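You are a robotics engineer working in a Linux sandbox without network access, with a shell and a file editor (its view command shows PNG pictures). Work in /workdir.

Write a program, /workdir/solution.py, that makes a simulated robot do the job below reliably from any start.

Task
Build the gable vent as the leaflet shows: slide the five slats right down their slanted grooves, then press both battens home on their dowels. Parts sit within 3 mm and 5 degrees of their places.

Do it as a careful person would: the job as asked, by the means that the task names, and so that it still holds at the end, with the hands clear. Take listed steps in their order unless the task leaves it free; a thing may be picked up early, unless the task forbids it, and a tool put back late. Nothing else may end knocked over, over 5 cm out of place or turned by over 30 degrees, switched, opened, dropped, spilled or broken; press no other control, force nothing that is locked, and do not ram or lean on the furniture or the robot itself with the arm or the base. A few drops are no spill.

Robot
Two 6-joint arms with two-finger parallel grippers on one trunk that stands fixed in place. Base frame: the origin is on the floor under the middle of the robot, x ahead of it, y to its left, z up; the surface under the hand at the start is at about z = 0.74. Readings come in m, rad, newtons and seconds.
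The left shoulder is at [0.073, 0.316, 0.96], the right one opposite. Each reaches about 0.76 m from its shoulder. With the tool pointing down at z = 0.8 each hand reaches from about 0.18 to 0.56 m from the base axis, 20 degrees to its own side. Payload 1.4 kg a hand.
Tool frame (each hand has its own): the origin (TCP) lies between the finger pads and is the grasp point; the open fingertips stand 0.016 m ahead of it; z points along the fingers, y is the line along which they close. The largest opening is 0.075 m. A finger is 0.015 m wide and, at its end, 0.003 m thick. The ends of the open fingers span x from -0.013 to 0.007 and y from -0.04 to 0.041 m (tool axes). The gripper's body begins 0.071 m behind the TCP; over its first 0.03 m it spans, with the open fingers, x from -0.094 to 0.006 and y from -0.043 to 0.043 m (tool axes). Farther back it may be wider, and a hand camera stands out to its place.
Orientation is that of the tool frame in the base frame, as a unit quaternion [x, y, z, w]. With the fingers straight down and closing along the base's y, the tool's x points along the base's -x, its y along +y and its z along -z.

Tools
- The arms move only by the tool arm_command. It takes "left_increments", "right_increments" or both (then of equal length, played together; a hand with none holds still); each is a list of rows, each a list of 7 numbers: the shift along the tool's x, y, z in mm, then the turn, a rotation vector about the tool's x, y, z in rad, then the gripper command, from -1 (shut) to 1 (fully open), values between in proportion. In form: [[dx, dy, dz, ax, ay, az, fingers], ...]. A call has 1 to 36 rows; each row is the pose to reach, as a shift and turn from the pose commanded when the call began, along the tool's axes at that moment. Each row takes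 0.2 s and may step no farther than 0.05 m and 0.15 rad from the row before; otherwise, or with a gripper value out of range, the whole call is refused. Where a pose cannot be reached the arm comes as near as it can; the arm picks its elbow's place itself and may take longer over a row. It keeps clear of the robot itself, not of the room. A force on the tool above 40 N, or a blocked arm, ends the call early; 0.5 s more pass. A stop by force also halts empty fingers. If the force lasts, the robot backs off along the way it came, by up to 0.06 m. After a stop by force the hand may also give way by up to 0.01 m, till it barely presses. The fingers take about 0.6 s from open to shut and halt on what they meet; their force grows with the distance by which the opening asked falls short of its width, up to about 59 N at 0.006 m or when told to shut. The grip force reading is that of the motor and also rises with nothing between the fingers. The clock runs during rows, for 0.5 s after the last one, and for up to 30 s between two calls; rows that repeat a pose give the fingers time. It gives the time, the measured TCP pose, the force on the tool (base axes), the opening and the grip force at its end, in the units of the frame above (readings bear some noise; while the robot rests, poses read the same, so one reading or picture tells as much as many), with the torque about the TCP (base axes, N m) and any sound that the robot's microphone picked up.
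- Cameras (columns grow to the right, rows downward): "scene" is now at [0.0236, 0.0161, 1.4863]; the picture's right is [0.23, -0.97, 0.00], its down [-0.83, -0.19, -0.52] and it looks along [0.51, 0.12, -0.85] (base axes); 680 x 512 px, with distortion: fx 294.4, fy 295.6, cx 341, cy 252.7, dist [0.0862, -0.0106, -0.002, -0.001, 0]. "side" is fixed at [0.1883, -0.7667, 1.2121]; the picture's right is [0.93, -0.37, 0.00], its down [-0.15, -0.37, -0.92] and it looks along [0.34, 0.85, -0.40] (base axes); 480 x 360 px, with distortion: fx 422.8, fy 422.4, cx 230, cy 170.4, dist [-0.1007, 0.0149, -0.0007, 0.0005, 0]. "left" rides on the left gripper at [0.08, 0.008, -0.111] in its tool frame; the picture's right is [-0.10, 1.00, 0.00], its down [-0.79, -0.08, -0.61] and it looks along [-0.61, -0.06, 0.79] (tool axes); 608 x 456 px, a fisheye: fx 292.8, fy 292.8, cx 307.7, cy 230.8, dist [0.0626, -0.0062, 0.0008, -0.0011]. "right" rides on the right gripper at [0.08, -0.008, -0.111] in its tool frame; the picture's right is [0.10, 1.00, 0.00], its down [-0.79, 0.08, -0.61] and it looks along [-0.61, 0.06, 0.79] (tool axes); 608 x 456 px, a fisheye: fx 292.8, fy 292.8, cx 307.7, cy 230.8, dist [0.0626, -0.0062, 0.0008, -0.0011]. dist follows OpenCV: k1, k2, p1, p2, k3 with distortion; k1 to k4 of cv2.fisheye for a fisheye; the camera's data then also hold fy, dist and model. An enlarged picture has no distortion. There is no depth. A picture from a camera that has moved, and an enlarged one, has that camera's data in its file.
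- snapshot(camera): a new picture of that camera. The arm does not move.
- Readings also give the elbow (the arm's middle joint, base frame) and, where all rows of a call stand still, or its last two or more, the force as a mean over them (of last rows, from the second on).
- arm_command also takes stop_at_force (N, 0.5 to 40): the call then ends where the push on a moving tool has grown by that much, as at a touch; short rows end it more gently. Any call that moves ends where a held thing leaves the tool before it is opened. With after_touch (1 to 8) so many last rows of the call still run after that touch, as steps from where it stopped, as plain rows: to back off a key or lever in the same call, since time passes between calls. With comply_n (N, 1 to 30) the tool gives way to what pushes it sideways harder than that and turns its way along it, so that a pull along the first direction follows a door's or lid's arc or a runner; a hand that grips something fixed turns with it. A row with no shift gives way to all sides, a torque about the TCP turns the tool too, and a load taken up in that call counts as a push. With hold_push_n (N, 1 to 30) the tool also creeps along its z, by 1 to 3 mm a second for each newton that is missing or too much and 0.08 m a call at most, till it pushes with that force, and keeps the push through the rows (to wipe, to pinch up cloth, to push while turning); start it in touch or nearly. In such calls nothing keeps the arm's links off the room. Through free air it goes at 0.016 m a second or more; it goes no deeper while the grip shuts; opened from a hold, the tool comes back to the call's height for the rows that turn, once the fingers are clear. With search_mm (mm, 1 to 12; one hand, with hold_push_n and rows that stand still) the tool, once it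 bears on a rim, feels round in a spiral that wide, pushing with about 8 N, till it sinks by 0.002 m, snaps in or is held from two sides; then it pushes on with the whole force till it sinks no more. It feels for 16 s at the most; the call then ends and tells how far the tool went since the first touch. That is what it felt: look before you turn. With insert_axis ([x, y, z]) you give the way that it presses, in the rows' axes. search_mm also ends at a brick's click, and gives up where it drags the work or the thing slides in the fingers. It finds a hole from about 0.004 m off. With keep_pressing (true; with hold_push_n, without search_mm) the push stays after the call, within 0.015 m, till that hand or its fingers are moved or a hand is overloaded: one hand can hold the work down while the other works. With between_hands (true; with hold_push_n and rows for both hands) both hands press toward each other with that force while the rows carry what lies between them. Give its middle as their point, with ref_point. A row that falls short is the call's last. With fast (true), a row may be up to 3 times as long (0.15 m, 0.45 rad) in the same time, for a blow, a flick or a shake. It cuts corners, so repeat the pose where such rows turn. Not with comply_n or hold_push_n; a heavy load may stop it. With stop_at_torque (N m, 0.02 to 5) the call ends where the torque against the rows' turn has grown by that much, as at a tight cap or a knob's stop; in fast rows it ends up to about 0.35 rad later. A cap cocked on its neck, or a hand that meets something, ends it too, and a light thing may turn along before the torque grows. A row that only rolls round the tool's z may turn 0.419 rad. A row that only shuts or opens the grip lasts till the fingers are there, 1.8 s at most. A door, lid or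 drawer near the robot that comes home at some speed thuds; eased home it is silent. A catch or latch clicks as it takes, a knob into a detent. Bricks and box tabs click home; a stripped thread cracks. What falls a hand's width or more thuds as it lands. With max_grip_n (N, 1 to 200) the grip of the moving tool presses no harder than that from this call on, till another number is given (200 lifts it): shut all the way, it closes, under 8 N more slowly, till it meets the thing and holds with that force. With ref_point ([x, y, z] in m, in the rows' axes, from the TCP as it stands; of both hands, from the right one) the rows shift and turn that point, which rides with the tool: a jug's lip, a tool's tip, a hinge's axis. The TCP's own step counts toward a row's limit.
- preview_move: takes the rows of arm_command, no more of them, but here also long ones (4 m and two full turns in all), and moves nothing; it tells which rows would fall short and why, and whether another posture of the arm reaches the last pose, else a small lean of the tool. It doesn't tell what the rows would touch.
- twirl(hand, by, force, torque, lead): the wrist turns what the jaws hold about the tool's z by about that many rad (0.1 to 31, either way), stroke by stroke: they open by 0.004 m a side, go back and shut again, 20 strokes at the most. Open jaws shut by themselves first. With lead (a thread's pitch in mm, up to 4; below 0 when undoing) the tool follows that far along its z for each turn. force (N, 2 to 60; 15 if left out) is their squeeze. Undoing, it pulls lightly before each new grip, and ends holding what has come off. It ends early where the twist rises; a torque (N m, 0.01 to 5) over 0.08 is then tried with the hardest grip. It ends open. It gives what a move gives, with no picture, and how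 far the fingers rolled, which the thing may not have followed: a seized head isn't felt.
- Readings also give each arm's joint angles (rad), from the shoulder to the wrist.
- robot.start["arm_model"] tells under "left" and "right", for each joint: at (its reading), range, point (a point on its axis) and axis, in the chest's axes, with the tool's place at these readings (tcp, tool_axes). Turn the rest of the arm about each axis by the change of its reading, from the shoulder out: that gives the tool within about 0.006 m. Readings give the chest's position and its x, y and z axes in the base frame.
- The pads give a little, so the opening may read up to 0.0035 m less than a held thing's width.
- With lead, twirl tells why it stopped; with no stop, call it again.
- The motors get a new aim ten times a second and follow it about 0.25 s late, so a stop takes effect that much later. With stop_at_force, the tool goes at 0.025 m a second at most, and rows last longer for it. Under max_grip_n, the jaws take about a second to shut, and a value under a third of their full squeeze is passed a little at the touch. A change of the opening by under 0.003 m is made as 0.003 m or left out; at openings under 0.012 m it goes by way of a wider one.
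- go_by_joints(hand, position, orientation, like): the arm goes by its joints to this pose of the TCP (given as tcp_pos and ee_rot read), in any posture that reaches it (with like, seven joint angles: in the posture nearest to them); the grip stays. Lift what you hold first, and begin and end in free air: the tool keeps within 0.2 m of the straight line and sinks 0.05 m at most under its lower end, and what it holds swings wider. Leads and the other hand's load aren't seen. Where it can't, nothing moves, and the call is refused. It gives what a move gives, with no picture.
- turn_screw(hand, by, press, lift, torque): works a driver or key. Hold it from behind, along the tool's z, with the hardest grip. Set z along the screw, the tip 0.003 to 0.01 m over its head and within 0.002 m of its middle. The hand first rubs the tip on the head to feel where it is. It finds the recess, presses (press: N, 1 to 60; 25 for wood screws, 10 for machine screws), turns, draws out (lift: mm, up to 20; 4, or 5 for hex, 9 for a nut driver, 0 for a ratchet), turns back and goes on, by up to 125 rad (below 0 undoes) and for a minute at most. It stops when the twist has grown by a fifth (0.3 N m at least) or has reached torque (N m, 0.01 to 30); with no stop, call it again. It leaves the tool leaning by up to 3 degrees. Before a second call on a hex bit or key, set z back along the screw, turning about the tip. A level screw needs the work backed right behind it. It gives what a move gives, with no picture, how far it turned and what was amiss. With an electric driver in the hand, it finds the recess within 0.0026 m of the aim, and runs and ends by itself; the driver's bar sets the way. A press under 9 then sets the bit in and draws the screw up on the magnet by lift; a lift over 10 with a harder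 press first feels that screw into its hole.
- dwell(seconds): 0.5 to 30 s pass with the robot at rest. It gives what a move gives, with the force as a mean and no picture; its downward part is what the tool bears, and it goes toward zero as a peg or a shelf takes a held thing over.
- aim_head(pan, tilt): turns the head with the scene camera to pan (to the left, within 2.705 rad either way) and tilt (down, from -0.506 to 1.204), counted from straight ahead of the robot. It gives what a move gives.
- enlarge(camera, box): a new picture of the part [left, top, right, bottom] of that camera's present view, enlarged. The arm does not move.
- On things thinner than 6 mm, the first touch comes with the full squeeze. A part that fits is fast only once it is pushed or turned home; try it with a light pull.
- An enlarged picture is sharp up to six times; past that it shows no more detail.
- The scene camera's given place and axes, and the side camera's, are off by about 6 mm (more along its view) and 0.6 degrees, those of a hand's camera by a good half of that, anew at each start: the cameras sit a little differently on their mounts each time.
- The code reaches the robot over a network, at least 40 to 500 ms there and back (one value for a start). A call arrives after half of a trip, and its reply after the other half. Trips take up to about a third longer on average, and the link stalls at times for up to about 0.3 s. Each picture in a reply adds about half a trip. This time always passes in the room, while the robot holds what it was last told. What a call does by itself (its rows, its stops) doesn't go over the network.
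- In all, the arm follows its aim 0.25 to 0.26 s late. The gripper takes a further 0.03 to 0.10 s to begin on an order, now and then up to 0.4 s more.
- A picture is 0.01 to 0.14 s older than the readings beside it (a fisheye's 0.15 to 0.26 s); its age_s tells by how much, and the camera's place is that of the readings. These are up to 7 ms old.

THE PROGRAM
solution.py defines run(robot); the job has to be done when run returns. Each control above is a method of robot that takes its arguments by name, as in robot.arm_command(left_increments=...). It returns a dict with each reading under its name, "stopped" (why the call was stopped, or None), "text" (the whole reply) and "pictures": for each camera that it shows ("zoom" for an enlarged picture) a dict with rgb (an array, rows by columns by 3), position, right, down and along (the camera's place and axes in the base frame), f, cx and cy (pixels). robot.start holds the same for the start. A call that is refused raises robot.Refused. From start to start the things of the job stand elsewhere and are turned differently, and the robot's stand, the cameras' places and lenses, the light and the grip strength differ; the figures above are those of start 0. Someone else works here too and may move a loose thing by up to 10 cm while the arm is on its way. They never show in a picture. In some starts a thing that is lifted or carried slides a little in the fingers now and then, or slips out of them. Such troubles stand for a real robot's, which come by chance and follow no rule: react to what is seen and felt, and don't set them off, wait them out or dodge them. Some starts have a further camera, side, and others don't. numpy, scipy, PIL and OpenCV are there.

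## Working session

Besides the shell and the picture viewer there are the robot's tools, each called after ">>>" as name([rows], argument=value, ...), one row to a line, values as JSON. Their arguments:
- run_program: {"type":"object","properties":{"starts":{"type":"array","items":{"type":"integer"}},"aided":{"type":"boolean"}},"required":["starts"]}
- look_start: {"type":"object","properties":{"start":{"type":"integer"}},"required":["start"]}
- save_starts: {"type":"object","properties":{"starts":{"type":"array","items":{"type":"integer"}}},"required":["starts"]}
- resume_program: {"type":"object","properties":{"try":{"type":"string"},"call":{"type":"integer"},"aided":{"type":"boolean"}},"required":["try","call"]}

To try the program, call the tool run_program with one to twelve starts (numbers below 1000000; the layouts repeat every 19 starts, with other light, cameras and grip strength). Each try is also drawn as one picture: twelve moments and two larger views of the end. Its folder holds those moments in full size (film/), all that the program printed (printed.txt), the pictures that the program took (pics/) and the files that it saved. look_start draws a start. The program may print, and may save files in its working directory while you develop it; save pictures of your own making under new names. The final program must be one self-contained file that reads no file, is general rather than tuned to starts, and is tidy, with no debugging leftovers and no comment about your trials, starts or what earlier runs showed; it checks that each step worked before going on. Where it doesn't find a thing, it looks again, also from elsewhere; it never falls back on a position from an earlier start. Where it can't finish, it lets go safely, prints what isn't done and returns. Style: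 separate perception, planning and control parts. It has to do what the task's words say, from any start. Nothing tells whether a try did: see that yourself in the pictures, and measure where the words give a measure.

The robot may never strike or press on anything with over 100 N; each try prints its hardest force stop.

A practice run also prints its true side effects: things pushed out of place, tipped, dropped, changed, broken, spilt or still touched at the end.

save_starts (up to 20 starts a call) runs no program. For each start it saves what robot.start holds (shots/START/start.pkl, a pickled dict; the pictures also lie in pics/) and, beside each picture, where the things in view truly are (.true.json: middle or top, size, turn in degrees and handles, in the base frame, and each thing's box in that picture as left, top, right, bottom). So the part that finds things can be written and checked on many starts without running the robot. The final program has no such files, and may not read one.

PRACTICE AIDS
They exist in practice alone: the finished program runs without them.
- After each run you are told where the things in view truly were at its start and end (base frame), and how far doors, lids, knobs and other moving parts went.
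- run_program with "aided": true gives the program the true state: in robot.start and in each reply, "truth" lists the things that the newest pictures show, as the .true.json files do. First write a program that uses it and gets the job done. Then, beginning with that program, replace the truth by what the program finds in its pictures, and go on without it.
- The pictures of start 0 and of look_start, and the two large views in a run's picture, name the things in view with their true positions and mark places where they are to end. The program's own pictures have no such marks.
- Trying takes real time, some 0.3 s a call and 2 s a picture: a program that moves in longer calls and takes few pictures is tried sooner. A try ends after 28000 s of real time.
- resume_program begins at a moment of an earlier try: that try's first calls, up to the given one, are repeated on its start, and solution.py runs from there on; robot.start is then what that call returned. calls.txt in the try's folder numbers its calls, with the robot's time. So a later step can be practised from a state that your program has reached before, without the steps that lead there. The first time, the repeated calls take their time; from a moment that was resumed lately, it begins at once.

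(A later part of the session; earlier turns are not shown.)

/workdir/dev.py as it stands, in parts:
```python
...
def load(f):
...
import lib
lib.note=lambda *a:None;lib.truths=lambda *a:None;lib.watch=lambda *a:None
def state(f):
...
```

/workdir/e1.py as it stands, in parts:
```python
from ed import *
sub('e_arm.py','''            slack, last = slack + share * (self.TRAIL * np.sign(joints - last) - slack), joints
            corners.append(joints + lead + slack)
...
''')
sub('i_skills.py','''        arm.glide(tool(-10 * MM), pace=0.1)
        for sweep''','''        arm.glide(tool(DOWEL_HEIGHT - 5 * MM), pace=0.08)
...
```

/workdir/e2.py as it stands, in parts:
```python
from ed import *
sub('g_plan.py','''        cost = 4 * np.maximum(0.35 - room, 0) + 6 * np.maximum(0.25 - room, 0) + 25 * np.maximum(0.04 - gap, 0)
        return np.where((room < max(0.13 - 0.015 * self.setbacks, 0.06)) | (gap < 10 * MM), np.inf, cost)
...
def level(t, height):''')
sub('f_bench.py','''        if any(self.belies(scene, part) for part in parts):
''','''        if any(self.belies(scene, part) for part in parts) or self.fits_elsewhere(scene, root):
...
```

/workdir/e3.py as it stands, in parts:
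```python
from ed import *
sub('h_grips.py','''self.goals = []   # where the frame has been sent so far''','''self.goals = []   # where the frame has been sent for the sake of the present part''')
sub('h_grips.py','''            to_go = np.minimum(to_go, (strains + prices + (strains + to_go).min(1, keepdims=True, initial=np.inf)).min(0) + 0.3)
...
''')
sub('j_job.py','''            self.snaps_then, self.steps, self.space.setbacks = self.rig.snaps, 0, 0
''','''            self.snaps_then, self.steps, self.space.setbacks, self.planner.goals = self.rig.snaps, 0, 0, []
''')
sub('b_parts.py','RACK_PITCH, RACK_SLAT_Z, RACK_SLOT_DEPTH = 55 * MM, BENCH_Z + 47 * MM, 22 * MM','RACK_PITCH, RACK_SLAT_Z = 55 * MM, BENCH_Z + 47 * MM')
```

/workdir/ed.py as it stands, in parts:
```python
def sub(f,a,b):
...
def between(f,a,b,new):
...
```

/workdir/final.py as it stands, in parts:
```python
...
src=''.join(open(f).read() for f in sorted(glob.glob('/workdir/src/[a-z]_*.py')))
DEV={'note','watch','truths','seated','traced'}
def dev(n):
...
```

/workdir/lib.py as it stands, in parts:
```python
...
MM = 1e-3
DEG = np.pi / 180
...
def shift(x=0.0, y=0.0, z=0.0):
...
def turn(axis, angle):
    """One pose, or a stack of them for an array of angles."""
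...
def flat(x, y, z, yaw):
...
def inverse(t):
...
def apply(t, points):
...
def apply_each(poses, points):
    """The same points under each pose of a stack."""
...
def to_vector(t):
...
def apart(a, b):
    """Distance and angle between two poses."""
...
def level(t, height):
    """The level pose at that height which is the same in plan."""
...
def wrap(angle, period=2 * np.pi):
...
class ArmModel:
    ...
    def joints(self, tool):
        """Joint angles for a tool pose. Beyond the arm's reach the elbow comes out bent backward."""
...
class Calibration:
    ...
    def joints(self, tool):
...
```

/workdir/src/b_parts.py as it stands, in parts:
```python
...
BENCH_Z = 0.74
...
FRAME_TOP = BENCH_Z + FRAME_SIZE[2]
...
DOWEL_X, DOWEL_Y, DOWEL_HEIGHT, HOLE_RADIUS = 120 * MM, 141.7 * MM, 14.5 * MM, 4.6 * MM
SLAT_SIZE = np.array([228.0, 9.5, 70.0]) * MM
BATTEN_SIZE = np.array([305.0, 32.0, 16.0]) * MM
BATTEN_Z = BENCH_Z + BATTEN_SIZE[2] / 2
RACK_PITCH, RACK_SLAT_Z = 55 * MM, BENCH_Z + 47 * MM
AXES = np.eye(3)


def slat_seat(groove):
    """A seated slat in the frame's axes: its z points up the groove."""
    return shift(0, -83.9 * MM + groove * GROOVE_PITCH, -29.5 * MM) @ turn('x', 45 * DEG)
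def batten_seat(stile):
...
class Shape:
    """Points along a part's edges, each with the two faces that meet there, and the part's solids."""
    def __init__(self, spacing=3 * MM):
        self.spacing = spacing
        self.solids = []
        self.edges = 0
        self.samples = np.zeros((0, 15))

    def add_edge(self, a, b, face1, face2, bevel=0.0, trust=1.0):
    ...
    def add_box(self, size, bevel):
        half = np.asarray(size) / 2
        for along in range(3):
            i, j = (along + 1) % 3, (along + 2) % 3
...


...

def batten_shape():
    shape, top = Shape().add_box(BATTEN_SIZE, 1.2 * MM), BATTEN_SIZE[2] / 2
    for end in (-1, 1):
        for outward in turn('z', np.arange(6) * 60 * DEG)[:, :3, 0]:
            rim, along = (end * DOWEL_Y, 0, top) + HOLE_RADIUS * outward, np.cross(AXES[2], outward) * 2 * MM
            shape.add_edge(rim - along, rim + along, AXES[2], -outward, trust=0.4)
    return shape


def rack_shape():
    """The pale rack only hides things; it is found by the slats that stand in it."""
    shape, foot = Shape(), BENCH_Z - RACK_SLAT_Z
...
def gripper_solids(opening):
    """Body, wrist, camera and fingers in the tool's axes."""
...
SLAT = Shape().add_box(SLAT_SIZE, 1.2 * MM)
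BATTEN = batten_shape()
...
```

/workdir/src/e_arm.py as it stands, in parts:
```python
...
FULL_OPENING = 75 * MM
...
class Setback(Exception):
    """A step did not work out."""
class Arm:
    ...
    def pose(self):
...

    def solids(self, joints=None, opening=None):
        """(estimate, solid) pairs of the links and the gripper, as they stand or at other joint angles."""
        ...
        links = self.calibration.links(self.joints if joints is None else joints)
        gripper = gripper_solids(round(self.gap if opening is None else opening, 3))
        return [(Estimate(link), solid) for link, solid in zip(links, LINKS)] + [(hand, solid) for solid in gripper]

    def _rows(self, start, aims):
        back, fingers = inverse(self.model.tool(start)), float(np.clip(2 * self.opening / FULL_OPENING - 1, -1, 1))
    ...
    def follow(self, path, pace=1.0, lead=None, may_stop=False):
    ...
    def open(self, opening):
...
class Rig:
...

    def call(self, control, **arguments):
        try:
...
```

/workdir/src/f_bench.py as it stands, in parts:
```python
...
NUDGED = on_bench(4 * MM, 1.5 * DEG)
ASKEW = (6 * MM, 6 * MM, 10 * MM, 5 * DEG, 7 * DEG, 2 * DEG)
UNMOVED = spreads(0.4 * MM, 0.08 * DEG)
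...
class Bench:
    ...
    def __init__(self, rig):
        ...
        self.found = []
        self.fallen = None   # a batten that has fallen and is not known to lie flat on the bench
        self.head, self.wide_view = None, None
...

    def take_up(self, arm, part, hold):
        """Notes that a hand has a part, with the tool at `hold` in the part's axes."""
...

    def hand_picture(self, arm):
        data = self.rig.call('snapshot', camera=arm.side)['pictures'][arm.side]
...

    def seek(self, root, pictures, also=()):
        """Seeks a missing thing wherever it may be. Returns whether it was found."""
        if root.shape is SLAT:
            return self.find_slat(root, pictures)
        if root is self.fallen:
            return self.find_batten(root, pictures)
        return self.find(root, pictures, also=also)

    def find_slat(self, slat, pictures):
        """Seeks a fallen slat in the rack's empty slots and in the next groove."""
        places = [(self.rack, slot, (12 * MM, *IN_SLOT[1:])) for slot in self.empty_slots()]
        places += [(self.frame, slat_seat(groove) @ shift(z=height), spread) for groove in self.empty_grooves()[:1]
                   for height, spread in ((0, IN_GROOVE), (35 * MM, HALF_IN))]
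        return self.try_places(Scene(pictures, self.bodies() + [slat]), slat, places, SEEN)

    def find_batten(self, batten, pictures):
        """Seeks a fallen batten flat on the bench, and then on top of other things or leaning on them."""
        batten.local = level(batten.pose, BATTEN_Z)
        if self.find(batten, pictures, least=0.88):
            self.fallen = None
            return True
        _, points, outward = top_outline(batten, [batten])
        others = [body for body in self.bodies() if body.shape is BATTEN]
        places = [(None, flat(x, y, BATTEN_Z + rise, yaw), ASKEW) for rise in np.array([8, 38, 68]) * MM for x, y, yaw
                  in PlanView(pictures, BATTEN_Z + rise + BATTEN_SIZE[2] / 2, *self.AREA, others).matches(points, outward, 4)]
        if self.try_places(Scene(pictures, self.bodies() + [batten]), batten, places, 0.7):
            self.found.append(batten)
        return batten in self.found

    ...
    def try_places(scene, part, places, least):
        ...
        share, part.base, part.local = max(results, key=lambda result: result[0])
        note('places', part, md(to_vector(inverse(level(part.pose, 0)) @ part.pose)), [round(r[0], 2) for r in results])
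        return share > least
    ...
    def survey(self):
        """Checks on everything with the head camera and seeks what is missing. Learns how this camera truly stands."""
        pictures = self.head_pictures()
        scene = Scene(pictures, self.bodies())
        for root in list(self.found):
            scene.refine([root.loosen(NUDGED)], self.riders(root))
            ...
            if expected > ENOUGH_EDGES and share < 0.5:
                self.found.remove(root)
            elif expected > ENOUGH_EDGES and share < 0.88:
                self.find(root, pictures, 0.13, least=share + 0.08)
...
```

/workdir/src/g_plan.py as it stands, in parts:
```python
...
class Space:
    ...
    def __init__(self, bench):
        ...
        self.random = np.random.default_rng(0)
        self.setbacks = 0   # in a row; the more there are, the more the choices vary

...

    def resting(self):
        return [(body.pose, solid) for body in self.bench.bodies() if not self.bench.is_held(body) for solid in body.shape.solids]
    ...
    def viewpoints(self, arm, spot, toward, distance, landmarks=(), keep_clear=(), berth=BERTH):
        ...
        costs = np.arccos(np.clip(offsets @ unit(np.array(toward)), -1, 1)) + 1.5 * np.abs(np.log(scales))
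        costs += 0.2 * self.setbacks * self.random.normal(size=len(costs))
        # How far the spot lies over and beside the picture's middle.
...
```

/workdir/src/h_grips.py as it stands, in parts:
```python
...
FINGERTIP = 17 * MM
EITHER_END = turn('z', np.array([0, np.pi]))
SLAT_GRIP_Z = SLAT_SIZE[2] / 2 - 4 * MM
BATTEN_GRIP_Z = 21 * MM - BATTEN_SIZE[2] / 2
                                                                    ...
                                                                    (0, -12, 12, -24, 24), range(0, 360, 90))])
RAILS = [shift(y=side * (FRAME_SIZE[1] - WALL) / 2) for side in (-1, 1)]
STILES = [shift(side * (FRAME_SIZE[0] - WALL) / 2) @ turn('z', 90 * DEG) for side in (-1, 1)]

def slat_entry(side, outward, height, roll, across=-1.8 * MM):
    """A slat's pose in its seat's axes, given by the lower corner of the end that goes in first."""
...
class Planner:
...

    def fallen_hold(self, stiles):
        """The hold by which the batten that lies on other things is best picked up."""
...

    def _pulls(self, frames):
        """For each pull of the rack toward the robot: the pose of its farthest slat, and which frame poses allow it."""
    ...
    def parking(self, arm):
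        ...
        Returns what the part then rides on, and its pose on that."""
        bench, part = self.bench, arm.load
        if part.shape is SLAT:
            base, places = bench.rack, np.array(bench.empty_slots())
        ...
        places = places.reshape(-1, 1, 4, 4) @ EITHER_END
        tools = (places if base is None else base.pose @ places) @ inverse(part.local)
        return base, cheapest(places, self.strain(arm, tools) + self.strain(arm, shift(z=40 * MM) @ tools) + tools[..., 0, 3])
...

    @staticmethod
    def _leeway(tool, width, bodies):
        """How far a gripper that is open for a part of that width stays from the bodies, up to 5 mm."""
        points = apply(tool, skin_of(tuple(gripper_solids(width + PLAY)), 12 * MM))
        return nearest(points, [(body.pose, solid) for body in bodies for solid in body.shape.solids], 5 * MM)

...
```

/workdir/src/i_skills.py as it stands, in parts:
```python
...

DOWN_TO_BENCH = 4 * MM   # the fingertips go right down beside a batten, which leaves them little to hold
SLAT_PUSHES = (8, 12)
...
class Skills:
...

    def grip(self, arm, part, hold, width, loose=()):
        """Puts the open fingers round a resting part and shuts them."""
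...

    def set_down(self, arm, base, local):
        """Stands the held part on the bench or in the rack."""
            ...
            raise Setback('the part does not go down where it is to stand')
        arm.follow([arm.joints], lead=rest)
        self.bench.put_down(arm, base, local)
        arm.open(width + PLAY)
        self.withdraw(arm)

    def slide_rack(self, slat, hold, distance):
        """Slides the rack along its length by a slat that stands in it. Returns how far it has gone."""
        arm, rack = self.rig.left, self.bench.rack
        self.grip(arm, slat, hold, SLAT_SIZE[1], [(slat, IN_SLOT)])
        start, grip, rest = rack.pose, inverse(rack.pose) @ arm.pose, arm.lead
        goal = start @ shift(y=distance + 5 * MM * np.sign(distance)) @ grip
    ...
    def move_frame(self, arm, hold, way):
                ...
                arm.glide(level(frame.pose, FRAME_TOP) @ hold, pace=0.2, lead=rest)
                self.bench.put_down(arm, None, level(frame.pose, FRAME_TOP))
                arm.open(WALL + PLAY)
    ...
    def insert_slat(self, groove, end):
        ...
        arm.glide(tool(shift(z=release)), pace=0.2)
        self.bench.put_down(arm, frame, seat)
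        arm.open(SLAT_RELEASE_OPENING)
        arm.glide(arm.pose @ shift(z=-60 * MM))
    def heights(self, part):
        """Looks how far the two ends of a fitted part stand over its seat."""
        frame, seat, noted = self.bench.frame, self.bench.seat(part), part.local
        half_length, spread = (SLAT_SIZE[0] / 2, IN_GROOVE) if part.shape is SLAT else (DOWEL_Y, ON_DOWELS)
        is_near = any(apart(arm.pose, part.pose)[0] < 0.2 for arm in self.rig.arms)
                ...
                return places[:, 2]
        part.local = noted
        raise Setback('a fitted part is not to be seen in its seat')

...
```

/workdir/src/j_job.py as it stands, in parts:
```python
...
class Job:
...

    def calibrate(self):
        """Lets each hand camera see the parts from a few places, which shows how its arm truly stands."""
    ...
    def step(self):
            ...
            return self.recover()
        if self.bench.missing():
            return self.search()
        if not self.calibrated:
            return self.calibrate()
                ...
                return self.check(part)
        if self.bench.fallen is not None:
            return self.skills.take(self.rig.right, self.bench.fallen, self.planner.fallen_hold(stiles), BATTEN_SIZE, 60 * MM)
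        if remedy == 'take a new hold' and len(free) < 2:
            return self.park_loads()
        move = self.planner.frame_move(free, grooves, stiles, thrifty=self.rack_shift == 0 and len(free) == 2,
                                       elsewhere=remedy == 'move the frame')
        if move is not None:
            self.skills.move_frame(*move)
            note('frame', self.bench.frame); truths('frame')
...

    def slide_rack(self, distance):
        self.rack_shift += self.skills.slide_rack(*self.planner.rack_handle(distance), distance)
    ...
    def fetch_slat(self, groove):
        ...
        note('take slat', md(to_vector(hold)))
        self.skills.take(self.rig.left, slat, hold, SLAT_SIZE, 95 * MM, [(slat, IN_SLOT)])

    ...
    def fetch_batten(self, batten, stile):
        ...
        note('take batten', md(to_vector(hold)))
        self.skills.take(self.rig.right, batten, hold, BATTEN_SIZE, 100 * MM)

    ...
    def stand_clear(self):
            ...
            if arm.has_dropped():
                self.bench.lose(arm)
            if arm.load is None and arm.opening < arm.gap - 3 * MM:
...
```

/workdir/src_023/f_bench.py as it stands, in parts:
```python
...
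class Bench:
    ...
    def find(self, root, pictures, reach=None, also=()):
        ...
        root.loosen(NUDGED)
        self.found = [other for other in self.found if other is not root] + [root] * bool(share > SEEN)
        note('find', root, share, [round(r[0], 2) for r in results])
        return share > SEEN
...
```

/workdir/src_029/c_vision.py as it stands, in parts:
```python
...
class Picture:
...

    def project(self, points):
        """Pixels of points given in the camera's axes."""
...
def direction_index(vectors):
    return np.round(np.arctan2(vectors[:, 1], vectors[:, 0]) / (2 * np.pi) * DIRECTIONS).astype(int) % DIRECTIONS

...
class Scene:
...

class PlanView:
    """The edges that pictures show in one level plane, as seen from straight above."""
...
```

```bash
cd /workdir; cp -r src src_031; cat > e4.py <<'E'
from ed import *
# ---- parts
sub('b_parts.py','''        self.solids = []
        self.edges = 0
''','''        self.solids, self.size = [], None
        self.edges = 0
''')
sub('b_parts.py','''        half = np.asarray(size) / 2
''','''        self.size, half = size, size / 2
''')
between('b_parts.py','def batten_shape():','def rack_shape','''def batten_shape():
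    shape = Shape().add_box(BATTEN_SIZE, 1.2 * MM)
    for end, face in itertools.product((-1, 1), (AXES[2], -AXES[2])):
        for outward in turn('z', np.arange(6) * 60 * DEG)[:, :3, 0]:
            rim = end * DOWEL_Y * AXES[0] + face * BATTEN_SIZE / 2 + HOLE_RADIUS * outward
            along = np.cross(face, outward) * 2 * MM
            shape.add_edge(rim - along, rim + along, face, -outward, trust=0.4)
    return shape


''')
sub('b_parts.py','''AXES = np.eye(3)
''','''AXES = np.eye(3)
# A slat or a batten lies along its x. These turns lead from its top to each of its long faces, and end for end.
FACES = turn('x', np.arange(4) * 90 * DEG)
EITHER_END = turn('z', np.array([0, np.pi]))
''')
sub('h_grips.py','''EITHER_END = turn('z', np.array([0, np.pi]))
''','')
# ---- vision
sub('c_vision.py','''    def project(self, points):''','''    def freeze(self):
        """Keeps the camera and the screens where they are now, so that the picture stays valid when the arms move."""
        self.camera = Estimate(self.camera.pose)
        self.screens = [(Estimate(estimate.pose), solid) for estimate, solid in self.screens]
        return self

    def project(self, points):''')
sub('c_vision.py','''np.arctan2(vectors[:, 1], vectors[:, 0])''','''np.arctan2(vectors[..., 1], vectors[..., 0])''')
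sub('c_vision.py','''class PlanView:''','''class Swarm:
    """Seeks a box that may lie in any way, by those edges in a scene which its bodies don't account for."""

    BLURS = (14, 14, 14, 7, 7, 7, 4, 4)

    def __init__(self, scene, shape):
        self.pictures, self.size, self.maps = scene.pictures, shape.size, []
        samples = shape.samples[shape.samples[:, 13] == 1][::6]
        self.points, self.face1, self.face2 = (samples[:, i:i + 3] for i in (0, 6, 9))
        for picture in scene.pictures:
            maps = direction_maps(picture.planes)
            known = np.zeros(maps.shape[1:], np.uint8)
            for outline in scene.outlines(pictures=[picture]):
                known[tuple((outline.pixels[:, ::-1] / 2 + 0.25).astype(int).T)] = 1
            maps *= 1 - cv2.dilate(known, np.ones((3, 3)))
            self.maps.append({blur: widened(maps, blur) for blur in set(self.BLURS)})

    @staticmethod
    def poses(guesses):
        """From rows of x, y, z, yaw, pitch and roll."""
        poses = turn('z', guesses[:, 3]) @ turn('y', guesses[:, 4]) @ turn('x', wrap(guesses[:, 5], np.pi))
        poses[:, :3, 3] = guesses[:, :3]
        return poses

    def merit(self, guesses, blur):
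        poses, total = self.poses(guesses), 0.0
        first_is_lighter = poses[:, 2, :3] @ (self.face1 - self.face2).T > 0
        for picture, maps in zip(self.pictures, self.maps):
            local = inverse(picture.camera.pose) @ poses
            eyes = -np.einsum('nji,nj->ni', local[:, :3, :3], local[:, :3, 3])
            sees1, sees2 = (eyes @ face.T > (self.points * face).sum(1) for face in (self.face1, self.face2))
            pixels, onward = (picture.project(apply_each(local, self.points + step * np.cross(self.face1, self.face2)))
                              for step in (0, MM))
            outward = (onward - pixels)[..., ::-1] * (1, -1) * np.where(sees1 & (first_is_lighter | ~sees2), 1, -1)[..., None]
            cells = np.clip((pixels / 2 + 0.25).astype(int), 0, picture.size // 2 - 1)
            seen = maps[blur][direction_index(outward), cells[..., 1], cells[..., 0]]
            total = total + (seen * (sees1 | sees2) * picture.shows(pixels)).mean(1)
        lowest = poses[:, 2, 3] - np.abs(poses[:, 2, :3]) @ self.size / 2
        return total * (lowest > BENCH_Z - blur * MM)

    def places(self, middle, reach, count):
        """The likeliest poses within reach of a point in plan."""
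        random, levers = np.random.default_rng(0), np.array([1, 1, 1, 0.08, 0.08, 0.02])
        low, high = np.r_[middle - reach, BENCH_Z, 0, -0.3, 0], np.r_[middle + reach, BENCH_Z + 0.09, np.pi, 0.3, np.pi]
        guesses = random.uniform(low, high, (80000, 6))
        for blur, kept in zip(self.BLURS, np.geomspace(300, count, len(self.BLURS)).round().astype(int)):
            merits = np.concatenate([self.merit(batch, blur) for batch in np.array_split(guesses, len(guesses) // 2000)])
            leaders = distinct(guesses[np.argsort(-merits)], np.diag(levers ** 2), 12 * MM, kept)
            offspring = np.repeat(leaders, 6000 // len(leaders), 0)
            guesses = np.vstack([leaders, offspring + random.normal(size=offspring.shape) * blur * MM / 3 / levers])
        return self.poses(leaders)


class PlanView:''')
# ---- bench
sub('f_bench.py','''ASKEW = (6 * MM, 6 * MM, 10 * MM, 5 * DEG, 7 * DEG, 2 * DEG)''','''ASKEW = (8 * MM, 4 * MM, 4 * MM, 5 * DEG, 2.5 * DEG, 2.5 * DEG)''')
sub('f_bench.py','''self.fallen = None   # a batten that has fallen and is not known to lie flat on the bench''','''self.fallen = None   # a slat or a batten that has fallen and may lie in any way''')
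between('f_bench.py','    def take_up(self','    def hand_picture','''    def set_free(self, part):
        """Notes that a part is neither in a hand nor at a known place."""
        self.found = [root for root in self.found if root is not part]
        for arm in self.rig.arms:
            arm.load = None if arm.load is part else arm.load

    def take_up(self, arm, part, hold):
        """Notes that a hand has a part, with the tool at `hold` in the part's axes."""
        self.set_free(part)
        self.fallen = None if part is self.fallen else self.fallen
        part.base, part.local = arm.hand, inverse(hold)
        arm.load, arm.held_gap = part, arm.gap

    def put_down(self, part, base, local):
        self.set_free(part)
        part.base, part.local = base, local
        if base is None:
            self.found.append(part)

    def lose(self, part):
        """Notes that a part has fallen: it is taken to lie below its last place until it has been found."""
        self.set_free(part)
        self.fallen = self.fallen if part is self.frame else part
        part.base, part.local = None, level(part.pose, FRAME_TOP if part is self.frame else BATTEN_Z)

''')
between('f_bench.py','    def seek(self','    @staticmethod\n    def try_places','''    def seek(self, root, pictures, also=()):
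        """Seeks a missing thing that stands flat on the bench, wherever that may be. Returns whether it was found."""
        if root is not self.fallen:
            return self.find(root, pictures, also=also)
        if root.shape is BATTEN and self.find(root, pictures, least=0.88):
            self.fallen = None
        return self.fallen is None

    def find_fallen(self, pictures, spot):
        """Seeks the fallen part at the places that are made for it, and then in any pose near a spot."""
        part = self.fallen
        if part.shape is SLAT:
            places = [(self.rack, slot, (12 * MM, *IN_SLOT[1:])) for slot in self.empty_slots()]
            places += [(self.frame, slat_seat(groove) @ shift(z=height), spread) for groove in self.empty_grooves()[:1]
                       for height, spread in ((0, IN_GROOVE), (35 * MM, HALF_IN))]
        else:
            places = [(self.frame, batten_seat(stile), ON_DOWELS) for stile in self.empty_stiles()]
        scene = Scene(pictures, self.bodies() + [part])
        dump(self, pictures, spot)
        if self.try_places(scene, part, places, 0.8):
            self.fallen = None
            return True
        hints = Swarm(Scene(pictures, self.bodies()), part.shape).places(spot[:2], 0.16, 6)
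        if self.try_places(scene, part, [(None, hint, ASKEW) for hint in hints], 0.65):
            self.found.append(part)
        return part in self.found

''')
sub('f_bench.py','''        pictures = self.head_pictures()
        scene = Scene(pictures, self.bodies())
''','''        if self.fallen is not None:
            self.lose(self.fallen)
        pictures = self.head_pictures()
        scene = Scene(pictures, self.bodies())
''')
sub('f_bench.py','''                self.found.remove(root)
                raise Setback('a thing is not where it was')''','''                self.found = [other for other in self.found if other is not root]
                raise Setback('a thing is not where it was')''')
sub('f_bench.py','''note('places', part, md(to_vector(inverse(level(part.pose, 0)) @ part.pose)), [round(r[0], 2) for r in results])''','''note('places', part, md(to_vector(inverse(level(part.pose, 0)) @ part.pose))[3:], [round(r[0], 2) for r in results])''')
# ---- arm
sub('e_arm.py','''    def call(self, control''','''    def fitter(self, part):
        """The arm that fits such a part: the one on whose side it lies at first."""
        return self.left if part.shape is SLAT else self.right

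    def call(self, control''')
# ---- planner
sub('h_grips.py','''RAILS = [''','''# Poses in the air over the bench at which a part may pass from hand to hand.
MEETINGS = np.array([flat(x, y, z, yaw * DEG) @ turn('y', pitch * DEG) for x, y, z, yaw, pitch in itertools.product(
    (0.36, 0.42, 0.48), (-0.1, 0, 0.1), (0.94, 1.0), range(0, 360, 30), (-25, 0, 25))])
MEETINGS = (MEETINGS[:, None] @ turn('x', np.arange(0, 360, 15) * DEG)).reshape(-1, 4, 4)
APPROACH = shift(z=-75 * MM)
RAILS = [''')
sub('h_grips.py','''def slat_entry(''','''def face_of(hold):
    """Which of a part's faces a tool pose in its axes comes from; 0 is the top."""
    return int(np.argmin(FACES[:, :3, 2] @ hold[:3, 2]))


def size_from(face, part):
    """A part's length, width and thickness for a hand that comes from that face."""
    return part.shape.size @ np.abs(FACES[face, :3, :3])


def opening_for(width):
    return min(round(width + PLAY, 3), FULL_OPENING)


def slat_entry(''')
between('h_grips.py','    def fallen_hold(self','    def _pulls','''    def is_ready(self, arm):
        """Whether an arm holds its load as it has to for fitting it."""
        return arm is self.rig.fitter(arm.load) and face_of(inverse(arm.load.local)) == 0

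    def holds_from(self, face, arm, part):
        """Holds on a part from one face, in that face's axes. Their costs include the steps that would have to follow."""
        frame, is_fitter, (_, width, thickness) = self.bench.frame.pose[None], arm is self.rig.fitter(part), size_from(face, part)
        if is_fitter and face == 0:
            costs = ([self.slat_fitting(frame, self.bench.empty_grooves()[0])] if part.shape is SLAT
                     else [self.batten_fitting(frame, stile, fresh=True) for stile in self.bench.empty_stiles()])
            return (SLAT_HOLDS if part.shape is SLAT else BATTEN_HOLDS)[0], np.minimum(np.min(costs, (0, 1, 3)), 3.0)
        tools, costs = holds((0, -40, 40, -80, 80) if is_fitter else (-60, 60, -85, 85),
                             FINGERTIP + max(4 * MM - thickness / 2, thickness / 2 - 21 * MM), (0, -20, 20))
        return tools, costs + 2 + 2 * is_fitter + 3 * (width + PLAY > FULL_OPENING)

    def picking_up(self, part):
        """The arm and the hold by which a fallen part is best picked up."""
        others, options = [body for body in self.bench.bodies() if body is not part], []
        for arm, face in itertools.product(self.rig.arms, np.flatnonzero((part.pose @ FACES)[:, 2, 2] > 0.3)):
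            tools, costs = self.taking(arm, part.pose @ FACES[face], self.holds_from(face, arm, part), BATTEN_SLANT)
            costs = costs + self.holds_from(face, arm, part)[1] + self.space.whims(costs.shape)
            for tool, cost in zip(FACES[face] @ tools[np.isfinite(costs)], costs[np.isfinite(costs)]):
                gap = self._leeway(part.pose @ tool, size_from(face, part)[1], others)
                options.append((cost + 1000 * max(2 * MM - gap, 0), gap, arm, tool))
        if not any(gap > -4 * MM for _, gap, *_ in options):
            raise Setback('the fallen part lies where no hand gets at it')
        return min(options, key=lambda option: option[0])[2:]

    def meeting(self, giver):
        """The pose in the air at which a load is best passed to the other hand, and the hold by which that one takes it."""
        taker, part, given = self.rig.other(giver), giver.load, inverse(giver.load.local)
        gripper = [(given, solid) for solid in gripper_solids(opening_for(giver.gap))]
        options = [(FACES[face] @ end @ tool, cost, skin_of(tuple(gripper_solids(opening_for(size_from(face, part)[1]))), 12 * MM))
                   for face in ((0,) if taker is self.rig.fitter(part) else (1, 2, 3)) for end in EITHER_END
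                   for tool, cost in zip(*self.holds_from(face, taker, part))]
        options = [(tool, cost) for tool, cost, skin in options if nearest(apply(tool, skin), gripper) > 12 * MM]
        tools, costs = np.array([tool for tool, _ in options]).reshape(-1, 4, 4), np.array([cost for _, cost in options])
        strains = np.maximum(self.strain(giver, MEETINGS @ given), self.strain(giver, MEETINGS @ given @ APPROACH))
        places, strains = MEETINGS[np.isfinite(strains), None], strains[np.isfinite(strains), None]
        costs = costs + strains + np.maximum(self.strain(taker, places @ tools), self.strain(taker, places @ tools @ APPROACH))
        costs = costs + 3 * places[..., 2, 3] + self.space.whims(costs.shape)
        alone = self.space.gauge(giver, taker.solids_at(self.space.aside(taker)))
        for i, j in zip(*np.unravel_index(np.argsort(costs, axis=None)[:300], costs.shape)):
            place, hold = places[i, 0], tools[j]
            if np.isfinite(costs[i, j]) and alone(giver.calibration.joints(place @ given)) > self.space.GAP:
                clearance = self.space.gauge(taker, giver.solids_at(place @ given) + [(place, part.shape.solids[0])])
                if clearance(taker.calibration.joints(place @ hold @ APPROACH)) > 6 * MM:
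                    note('meeting', giver.side, costs[i, j], place, md(to_vector(given)), md(to_vector(hold)))
                    return place, hold
        raise Setback('the hands find no place to meet')

''')
sub('h_grips.py','''        points = apply(tool, skin_of(tuple(gripper_solids(width + PLAY)), 12 * MM))
        return nearest(points, [(body.pose, solid) for body in bodies for solid in body.shape.solids], 5 * MM)''',
'''        points = apply(tool, skin_of(tuple(gripper_solids(opening_for(width))), 12 * MM))
        least = min(points[:, 2].min() - BENCH_Z, 5 * MM)
        return nearest(points, [(body.pose, solid) for body in bodies for solid in body.shape.solids], least)''')
sub('h_grips.py','''stays from the bodies, up to 5 mm."""''','''stays from the bench and the bodies, up to 5 mm."""''')
between('h_grips.py','        bench, part = self.bench, arm.load\n','        tools = (places if base','''        bench, part, face = self.bench, arm.load, face_of(inverse(arm.load.local))
        if part.shape is SLAT and self.is_ready(arm):
            base, places = bench.rack, np.array(bench.empty_slots())
        else:
            xs, ys, yaws = bench.front + np.arange(0.16, 0.27, 0.05), np.arange(-0.55, 0.56, 0.05), np.arange(-40, 41, 20) * DEG
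            base, skin, things = None, skin_of(tuple(part.shape.solids), 20 * MM), self.space.resting()
            places = [flat(x, y, BENCH_Z + size_from(face, part)[2] / 2, yaw) for x, y, yaw in itertools.product(xs, ys, yaws)]
            places = np.array([place for place in places if nearest(apply(place, skin), things) > 40 * MM])
        places = places.reshape(-1, 1, 4, 4) @ EITHER_END @ inverse(FACES[face])
''')
sub('e_arm.py','''    def _rows(self''','''    def solids_at(self, tool):
        """(pose, solid) pairs of the links and the gripper at another tool pose."""
        return [(estimate.pose, solid) for estimate, solid in self.solids(self.calibration.joints(tool))]

    def _rows(self''')
sub('e_arm.py','''    def solids(self, joints=None, opening=None):''','''    def solids(self, joints=None):''')
sub('e_arm.py','''gripper_solids(round(self.gap if opening is None else opening, 3))''','''gripper_solids(round(self.gap, 3))''')
sub('g_plan.py','''    def resting(self):''','''    def whims(self, shape):
        """Random costs that grow with the setbacks, so that a choice which has failed isn't made again and again."""
        return 0.2 * self.setbacks * self.random.normal(size=shape)

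    def resting(self):''')
sub('g_plan.py','''costs += 0.2 * self.setbacks * self.random.normal(size=len(costs))''','''costs += self.whims(costs.shape)''')
sub('g_plan.py','''self.setbacks = 0   # in a row; the more there are, the more the choices vary''','''self.setbacks = 0   # in a row''')
# ---- skills
between('i_skills.py','    def grip(self','    def set_down','''    def grip(self, arm, part, hold, width, loose=(), deeper=0.0):
        """Puts the open fingers round a part and shuts them."""
        root, is_held = part.base if part.base is self.bench.rack else part, self.bench.is_held(part)
        spread = ASKEW if is_held or part is self.bench.fallen else NUDGED
        poised = hold @ shift(z=-6 * MM)
        arm.opening = opening_for(width)
        self.go(arm, part.pose @ hold @ APPROACH if is_held else self.space.above(arm, part.pose @ hold, 60 * MM))
        self.bench.inspect([arm], root, [(root, spread)])
        if is_held or arm.opening < width + PLAY / 2:
            arm.settle(part.pose @ hold @ shift(z=-30 * MM), within=3 * MM)
            self.bench.inspect([arm], root, [(root, spread)])
            arm.settle(part.pose @ poised @ shift(z=-3 * MM), within=1.0 * MM)
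        else:
            arm.glide(part.pose @ hold @ shift(z=-30 * MM), part.pose @ poised)
            self.bench.inspect([arm], root, loose)
        if apart(arm.pose, part.pose @ poised)[0] > 11 * MM:
            raise Setback(f'something is in the way of the {arm.side} hand')
        arm.settle(part.pose @ hold, within=1.8 * MM)
        if deeper:
            arm.glide(part.pose @ hold @ shift(z=deeper))
        arm.close()
        if not max(width - 8 * MM, 4 * MM) < arm.gap < width + 3 * MM:
            arm.open(opening_for(width))
            raise Setback(f'the {arm.side} hand missed its grip')

    def take(self, arm, part, hold, loose=()):
        """Takes hold of a slat or a batten, which comes to lie square between the fingers."""
        _, width, thickness = size_from(face_of(hold), part)
        self.grip(arm, part, hold, width, loose, DOWN_TO_BENCH if thickness < 20 * MM else 0.0)
        side = max(FACES[face_of(hold)] @ EITHER_END, key=lambda side: side[:3, 1] @ hold[:3, 1])
        tool = inverse(part.pose @ side) @ arm.pose
        lean = np.arctan2(-tool[0, 2], -tool[2, 2])
        self.bench.take_up(arm, part, side @ shift(tool[0, 3], 0, tool[2, 3]) @ turn('y', lean) @ FINGERS_DOWN)

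    def pick_up(self, arm, part, hold, rise, loose=()):
        self.take(arm, part, hold, loose)
        lifted = shift(z=30 * MM) @ arm.pose
        arm.glide(lifted, self.space.above(arm, lifted, rise - 30 * MM))

    def hand_over(self, giver, place, hold):
        """Brings a load to a pose in the air, where the other hand takes it by the given hold."""
        taker, part = self.rig.other(giver), giver.load
        self.step_aside(taker)
        self.go(giver, place @ inverse(part.local))
        self.take(taker, part, hold)
        giver.open(opening_for(giver.gap))
        giver.glide(giver.pose @ APPROACH)
        self.step_aside(giver)

''')
sub('i_skills.py','''DOWN_TO_BENCH = 4 * MM   # the fingertips go right down beside a batten, which leaves them little to hold''','''DOWN_TO_BENCH = 4 * MM   # the fingertips go right down beside a flat part, which leaves them little to hold''')
sub('i_skills.py','''self.bench.put_down(arm, base, local)''','''self.bench.put_down(part, base, local)''')
sub('i_skills.py','''self.bench.put_down(arm, None, level''','''self.bench.put_down(frame, None, level''')
sub('i_skills.py','''        self.bench.put_down(arm, frame, seat)
        arm.open(SLAT''','''        self.bench.put_down(slat, frame, seat)
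        arm.open(SLAT''')
sub('i_skills.py','''        arm.follow([arm.joints], lead=rest)
        self.bench.put_down(arm, frame, seat)
''','''        arm.follow([arm.joints], lead=rest)
        if self.rig.snaps == snaps:
            self.bench.inspect(self.rig.arms, frame, [(batten, IN_HAND)])
            note('silent', ends(batten, frame.pose @ seat, DOWEL_Y)[:, 2] / MM); truths('batten')
            if ends(batten, frame.pose @ seat, DOWEL_Y)[:, 2].mean() < 3 * MM:
                arm.glide(tool(40 * MM), pace=0.25, lead=rest)
                batten.local = batten.local @ FACES[2]
                raise Setback('the batten goes right down without snapping home, so it is upside down')
        self.bench.put_down(batten, frame, seat)
''')
sub('i_skills.py','''        frame, seat, noted = self.bench.frame, self.bench.seat(part), part.local
''','''        frame, seat = self.bench.frame, self.bench.seat(part)
''')
sub('i_skills.py','''        part.local = noted
''','''        self.bench.lose(part)
''')
# ---- job
sub('j_job.py','''    def calibrate(self):''','''    def search_fallen(self):
        """Looks from several sides at the place where a part has fallen, or on later tries near it."""
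        bench, (left, right) = self.bench, self.rig.arms
        spot = bench.fallen.pose[:3, 3] + 0.15 * self.space.whims(3) * (1, 1, 0)
        pictures = [bench.head_picture(spot[:2] - 0.24, spot[:2] + 0.24).freeze()]
        for arm, toward in ((left, (-0.3, 0.8, 1)), (right, (-0.3, -0.8, 1)), (left if spot[1] > 0 else right, (0.2, 0, 1))):
            self.skills.step_aside(self.rig.other(arm))
            if self.skills.look_from(arm, spot, toward, 0.33):
                pictures += [picture.freeze() for picture in bench.look([arm], learn=False).pictures]
        if not bench.find_fallen(pictures, spot):
            raise Setback('a fallen part is not to be found')
        truths('batten' if bench.fallen and bench.fallen.shape is BATTEN else 'slat')

    def calibrate(self):''')
sub('j_job.py','''        if self.bench.missing():
            return self.search()
''','''        if self.bench.missing():
            return self.search_fallen() if self.bench.missing() == [self.bench.fallen] else self.search()
''')
between('j_job.py','        if self.bench.fallen is not None:\n','        if remedy ==','''        if self.bench.fallen is not None:
            arm, hold = self.planner.picking_up(self.bench.fallen)
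            note('pick up', arm.side, md(to_vector(hold)))
            return self.skills.pick_up(arm, self.bench.fallen, hold, 70 * MM)
        for arm in self.rig.arms:
            if arm.load is not None and not self.planner.is_ready(arm):
                return self.pass_on(arm)
''')
sub('j_job.py','''    def slide_rack(self, distance):''','''    def pass_on(self, giver):
        """Hands a load over, in one or two passes, till the right arm for it has it by its top.
        The top of a part that has fallen is a matter of choice: not the face that the giver covers."""
        part = giver.load
        if face_of(inverse(part.local)) == 0:
            part.local = part.local @ FACES[2]
        self.skills.hand_over(giver, *self.planner.meeting(giver))

    def slide_rack(self, distance):''')
sub('j_job.py','''self.skills.take(self.rig.left, slat, hold, SLAT_SIZE, 95 * MM, [(slat, IN_SLOT)])''','''self.skills.pick_up(self.rig.left, slat, hold, 95 * MM, [(slat, IN_SLOT)])''')
sub('j_job.py','''self.skills.take(self.rig.right, batten, hold, BATTEN_SIZE, 100 * MM)''','''self.skills.pick_up(self.rig.right, batten, hold, 100 * MM)''')
sub('j_job.py','''self.bench.lose(arm)''','''self.bench.lose(arm.load)''')
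E
python3 e4.py && sed -i "s/DEV={'note'/DEV={'dump','note'/" final.py && cat >> src/zdev.py <<'E'
def dump(bench,pictures,spot):
    pickle.dump(dict(spot=spot,fallen=_name(bench.fallen),truth=_T[0],bodies=[(_name(b),b.pose) for b in bench.bodies()],
      pictures=[dict(rgb=np.clip(p.rgb+.5,0,255).astype('u1'),f=p.focal[0],fy=p.focal[1],cx=p.centre[0],cy=p.centre[1],model=p.model,dist=p.dist,camera=p.camera.pose,
        screens=[(e.pose,s.corners) for e,s in p.screens]) for p in pictures]),open('fallen%03d.pkl'%_n[0],'wb'))
E
sed -i 's/lib.note=lambda \*a:None;lib.truths/lib.dump=lib.note=lambda *a:None;lib.truths/' dev.py; ./build.sh final; ./build.sh; cat replay.py
```

```text
used once: ['run']
unused in matches {'score'}
undefined: set()
lines 2439 longest 139 over 130: 12 over 120: 55
from dev import *
def scenes(run):
    F=open(run+'/scenes.pkl','rb');S=[]
    while True:
        try: S.append(pickle.load(F))
        except EOFError: break
    files=[f for f in sorted(glob.glob(run+'/pics/*.png'),key=lambda f:int(os.path.basename(f).split('_')[0])) if ('left' in f or 'right' in f) and '/000_' not in f]
    for s in S:
        s['files']=[files.pop(0) for c in s['cams']]
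        assert all(c[0] in f for c,f in zip(s['cams'],s['files'])),(s['n'],s['files'])
    return S
def rebuild(run,s):
    """Scene as it stood after a look"""
    shapes=dict(frame=FRAME,rack=RACK,slat=SLAT,batten=BATTEN)
    B={n:Body(shapes[n.rstrip('01234')],p) for n,p,_ in s['bodies']}
    screens=[(Estimate(p),Solid(c)) for p,c in s['screens']]
    pics=[]
    for i,(side,cam,*_) in enumerate(s['cams']):
        pics.append(Picture(load(s['files'][i]),Estimate(cam),screens))
    return Scene(pics,list(B.values())),B
```

```bash
cd /workdir && ls && wc -l src/*.py && cat build.sh && ls runs | tail -30
```

```text
__pycache__
brief.sh
build.sh
dev.py
e1.py
e2.py
e3.py
e4.py
ed.py
final.py
final_031.py
inj1.py
inj2.py
lib.py
meas.py
mos.py
pics
reach.py
replay.py
runs
shots
show.sh
solution.py
src
src_023
src_025
src_029
src_031
start0
stats.py
t1.py
t10.py
t11.py
t12.py
t13.py
t14.py
t15.py
t16.py
t17.py
t18.py
t19.py
t2.py
t20.py
t21.py
t22.out
t22.py
t23.py
t24.py
t25.py
t26.py
t27.py
t28.py
t29.py
t3.py
t30.py
t31.py
t32.py
t33.py
t34.py
t4.py
t5.py
t6.py
t7.py
t8.py
t9.py
v
    96 src/a_geom.py
   194 src/b_parts.py
   459 src/c_vision.py
   105 src/d_kin.py
   206 src/e_arm.py
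    37 src/exp1.py
    53 src/exp2.py
    18 src/exp3.py
    30 src/exp4.py
     9 src/exp5.py
    28 src/exp6.py
    26 src/exp7.py
    30 src/exp8.py
    18 src/exp9.py
    45 src/exp_common.py
   302 src/f_bench.py
   197 src/g_plan.py
   391 src/h_grips.py
   306 src/i_skills.py
   209 src/j_job.py
    42 src/kin.py
    80 src/zdev.py
  2881 total
#!/bin/bash
# build.sh [extra file]: development build;  build.sh final: clean build
cd /workdir
if [ "$1" = final ]; then python3 final.py; else cat src/[a-z]_*.py src/zdev.py $1 > solution.py; fi
python3 -m py_compile solution.py
029_start61
029_start62
029_start63
029_start64
029_start65
029_start66
029_start67
029_start68
030_start33
030_start41
030_start43
030_start57
030_start61
030_start65
030_start67
030_start69
030_start70
030_start71
031_start100
031_start101
031_start102
031_start103
031_start104
031_start105
031_start106
031_start107
031_start108
031_start109
031_start110
031_start111
```

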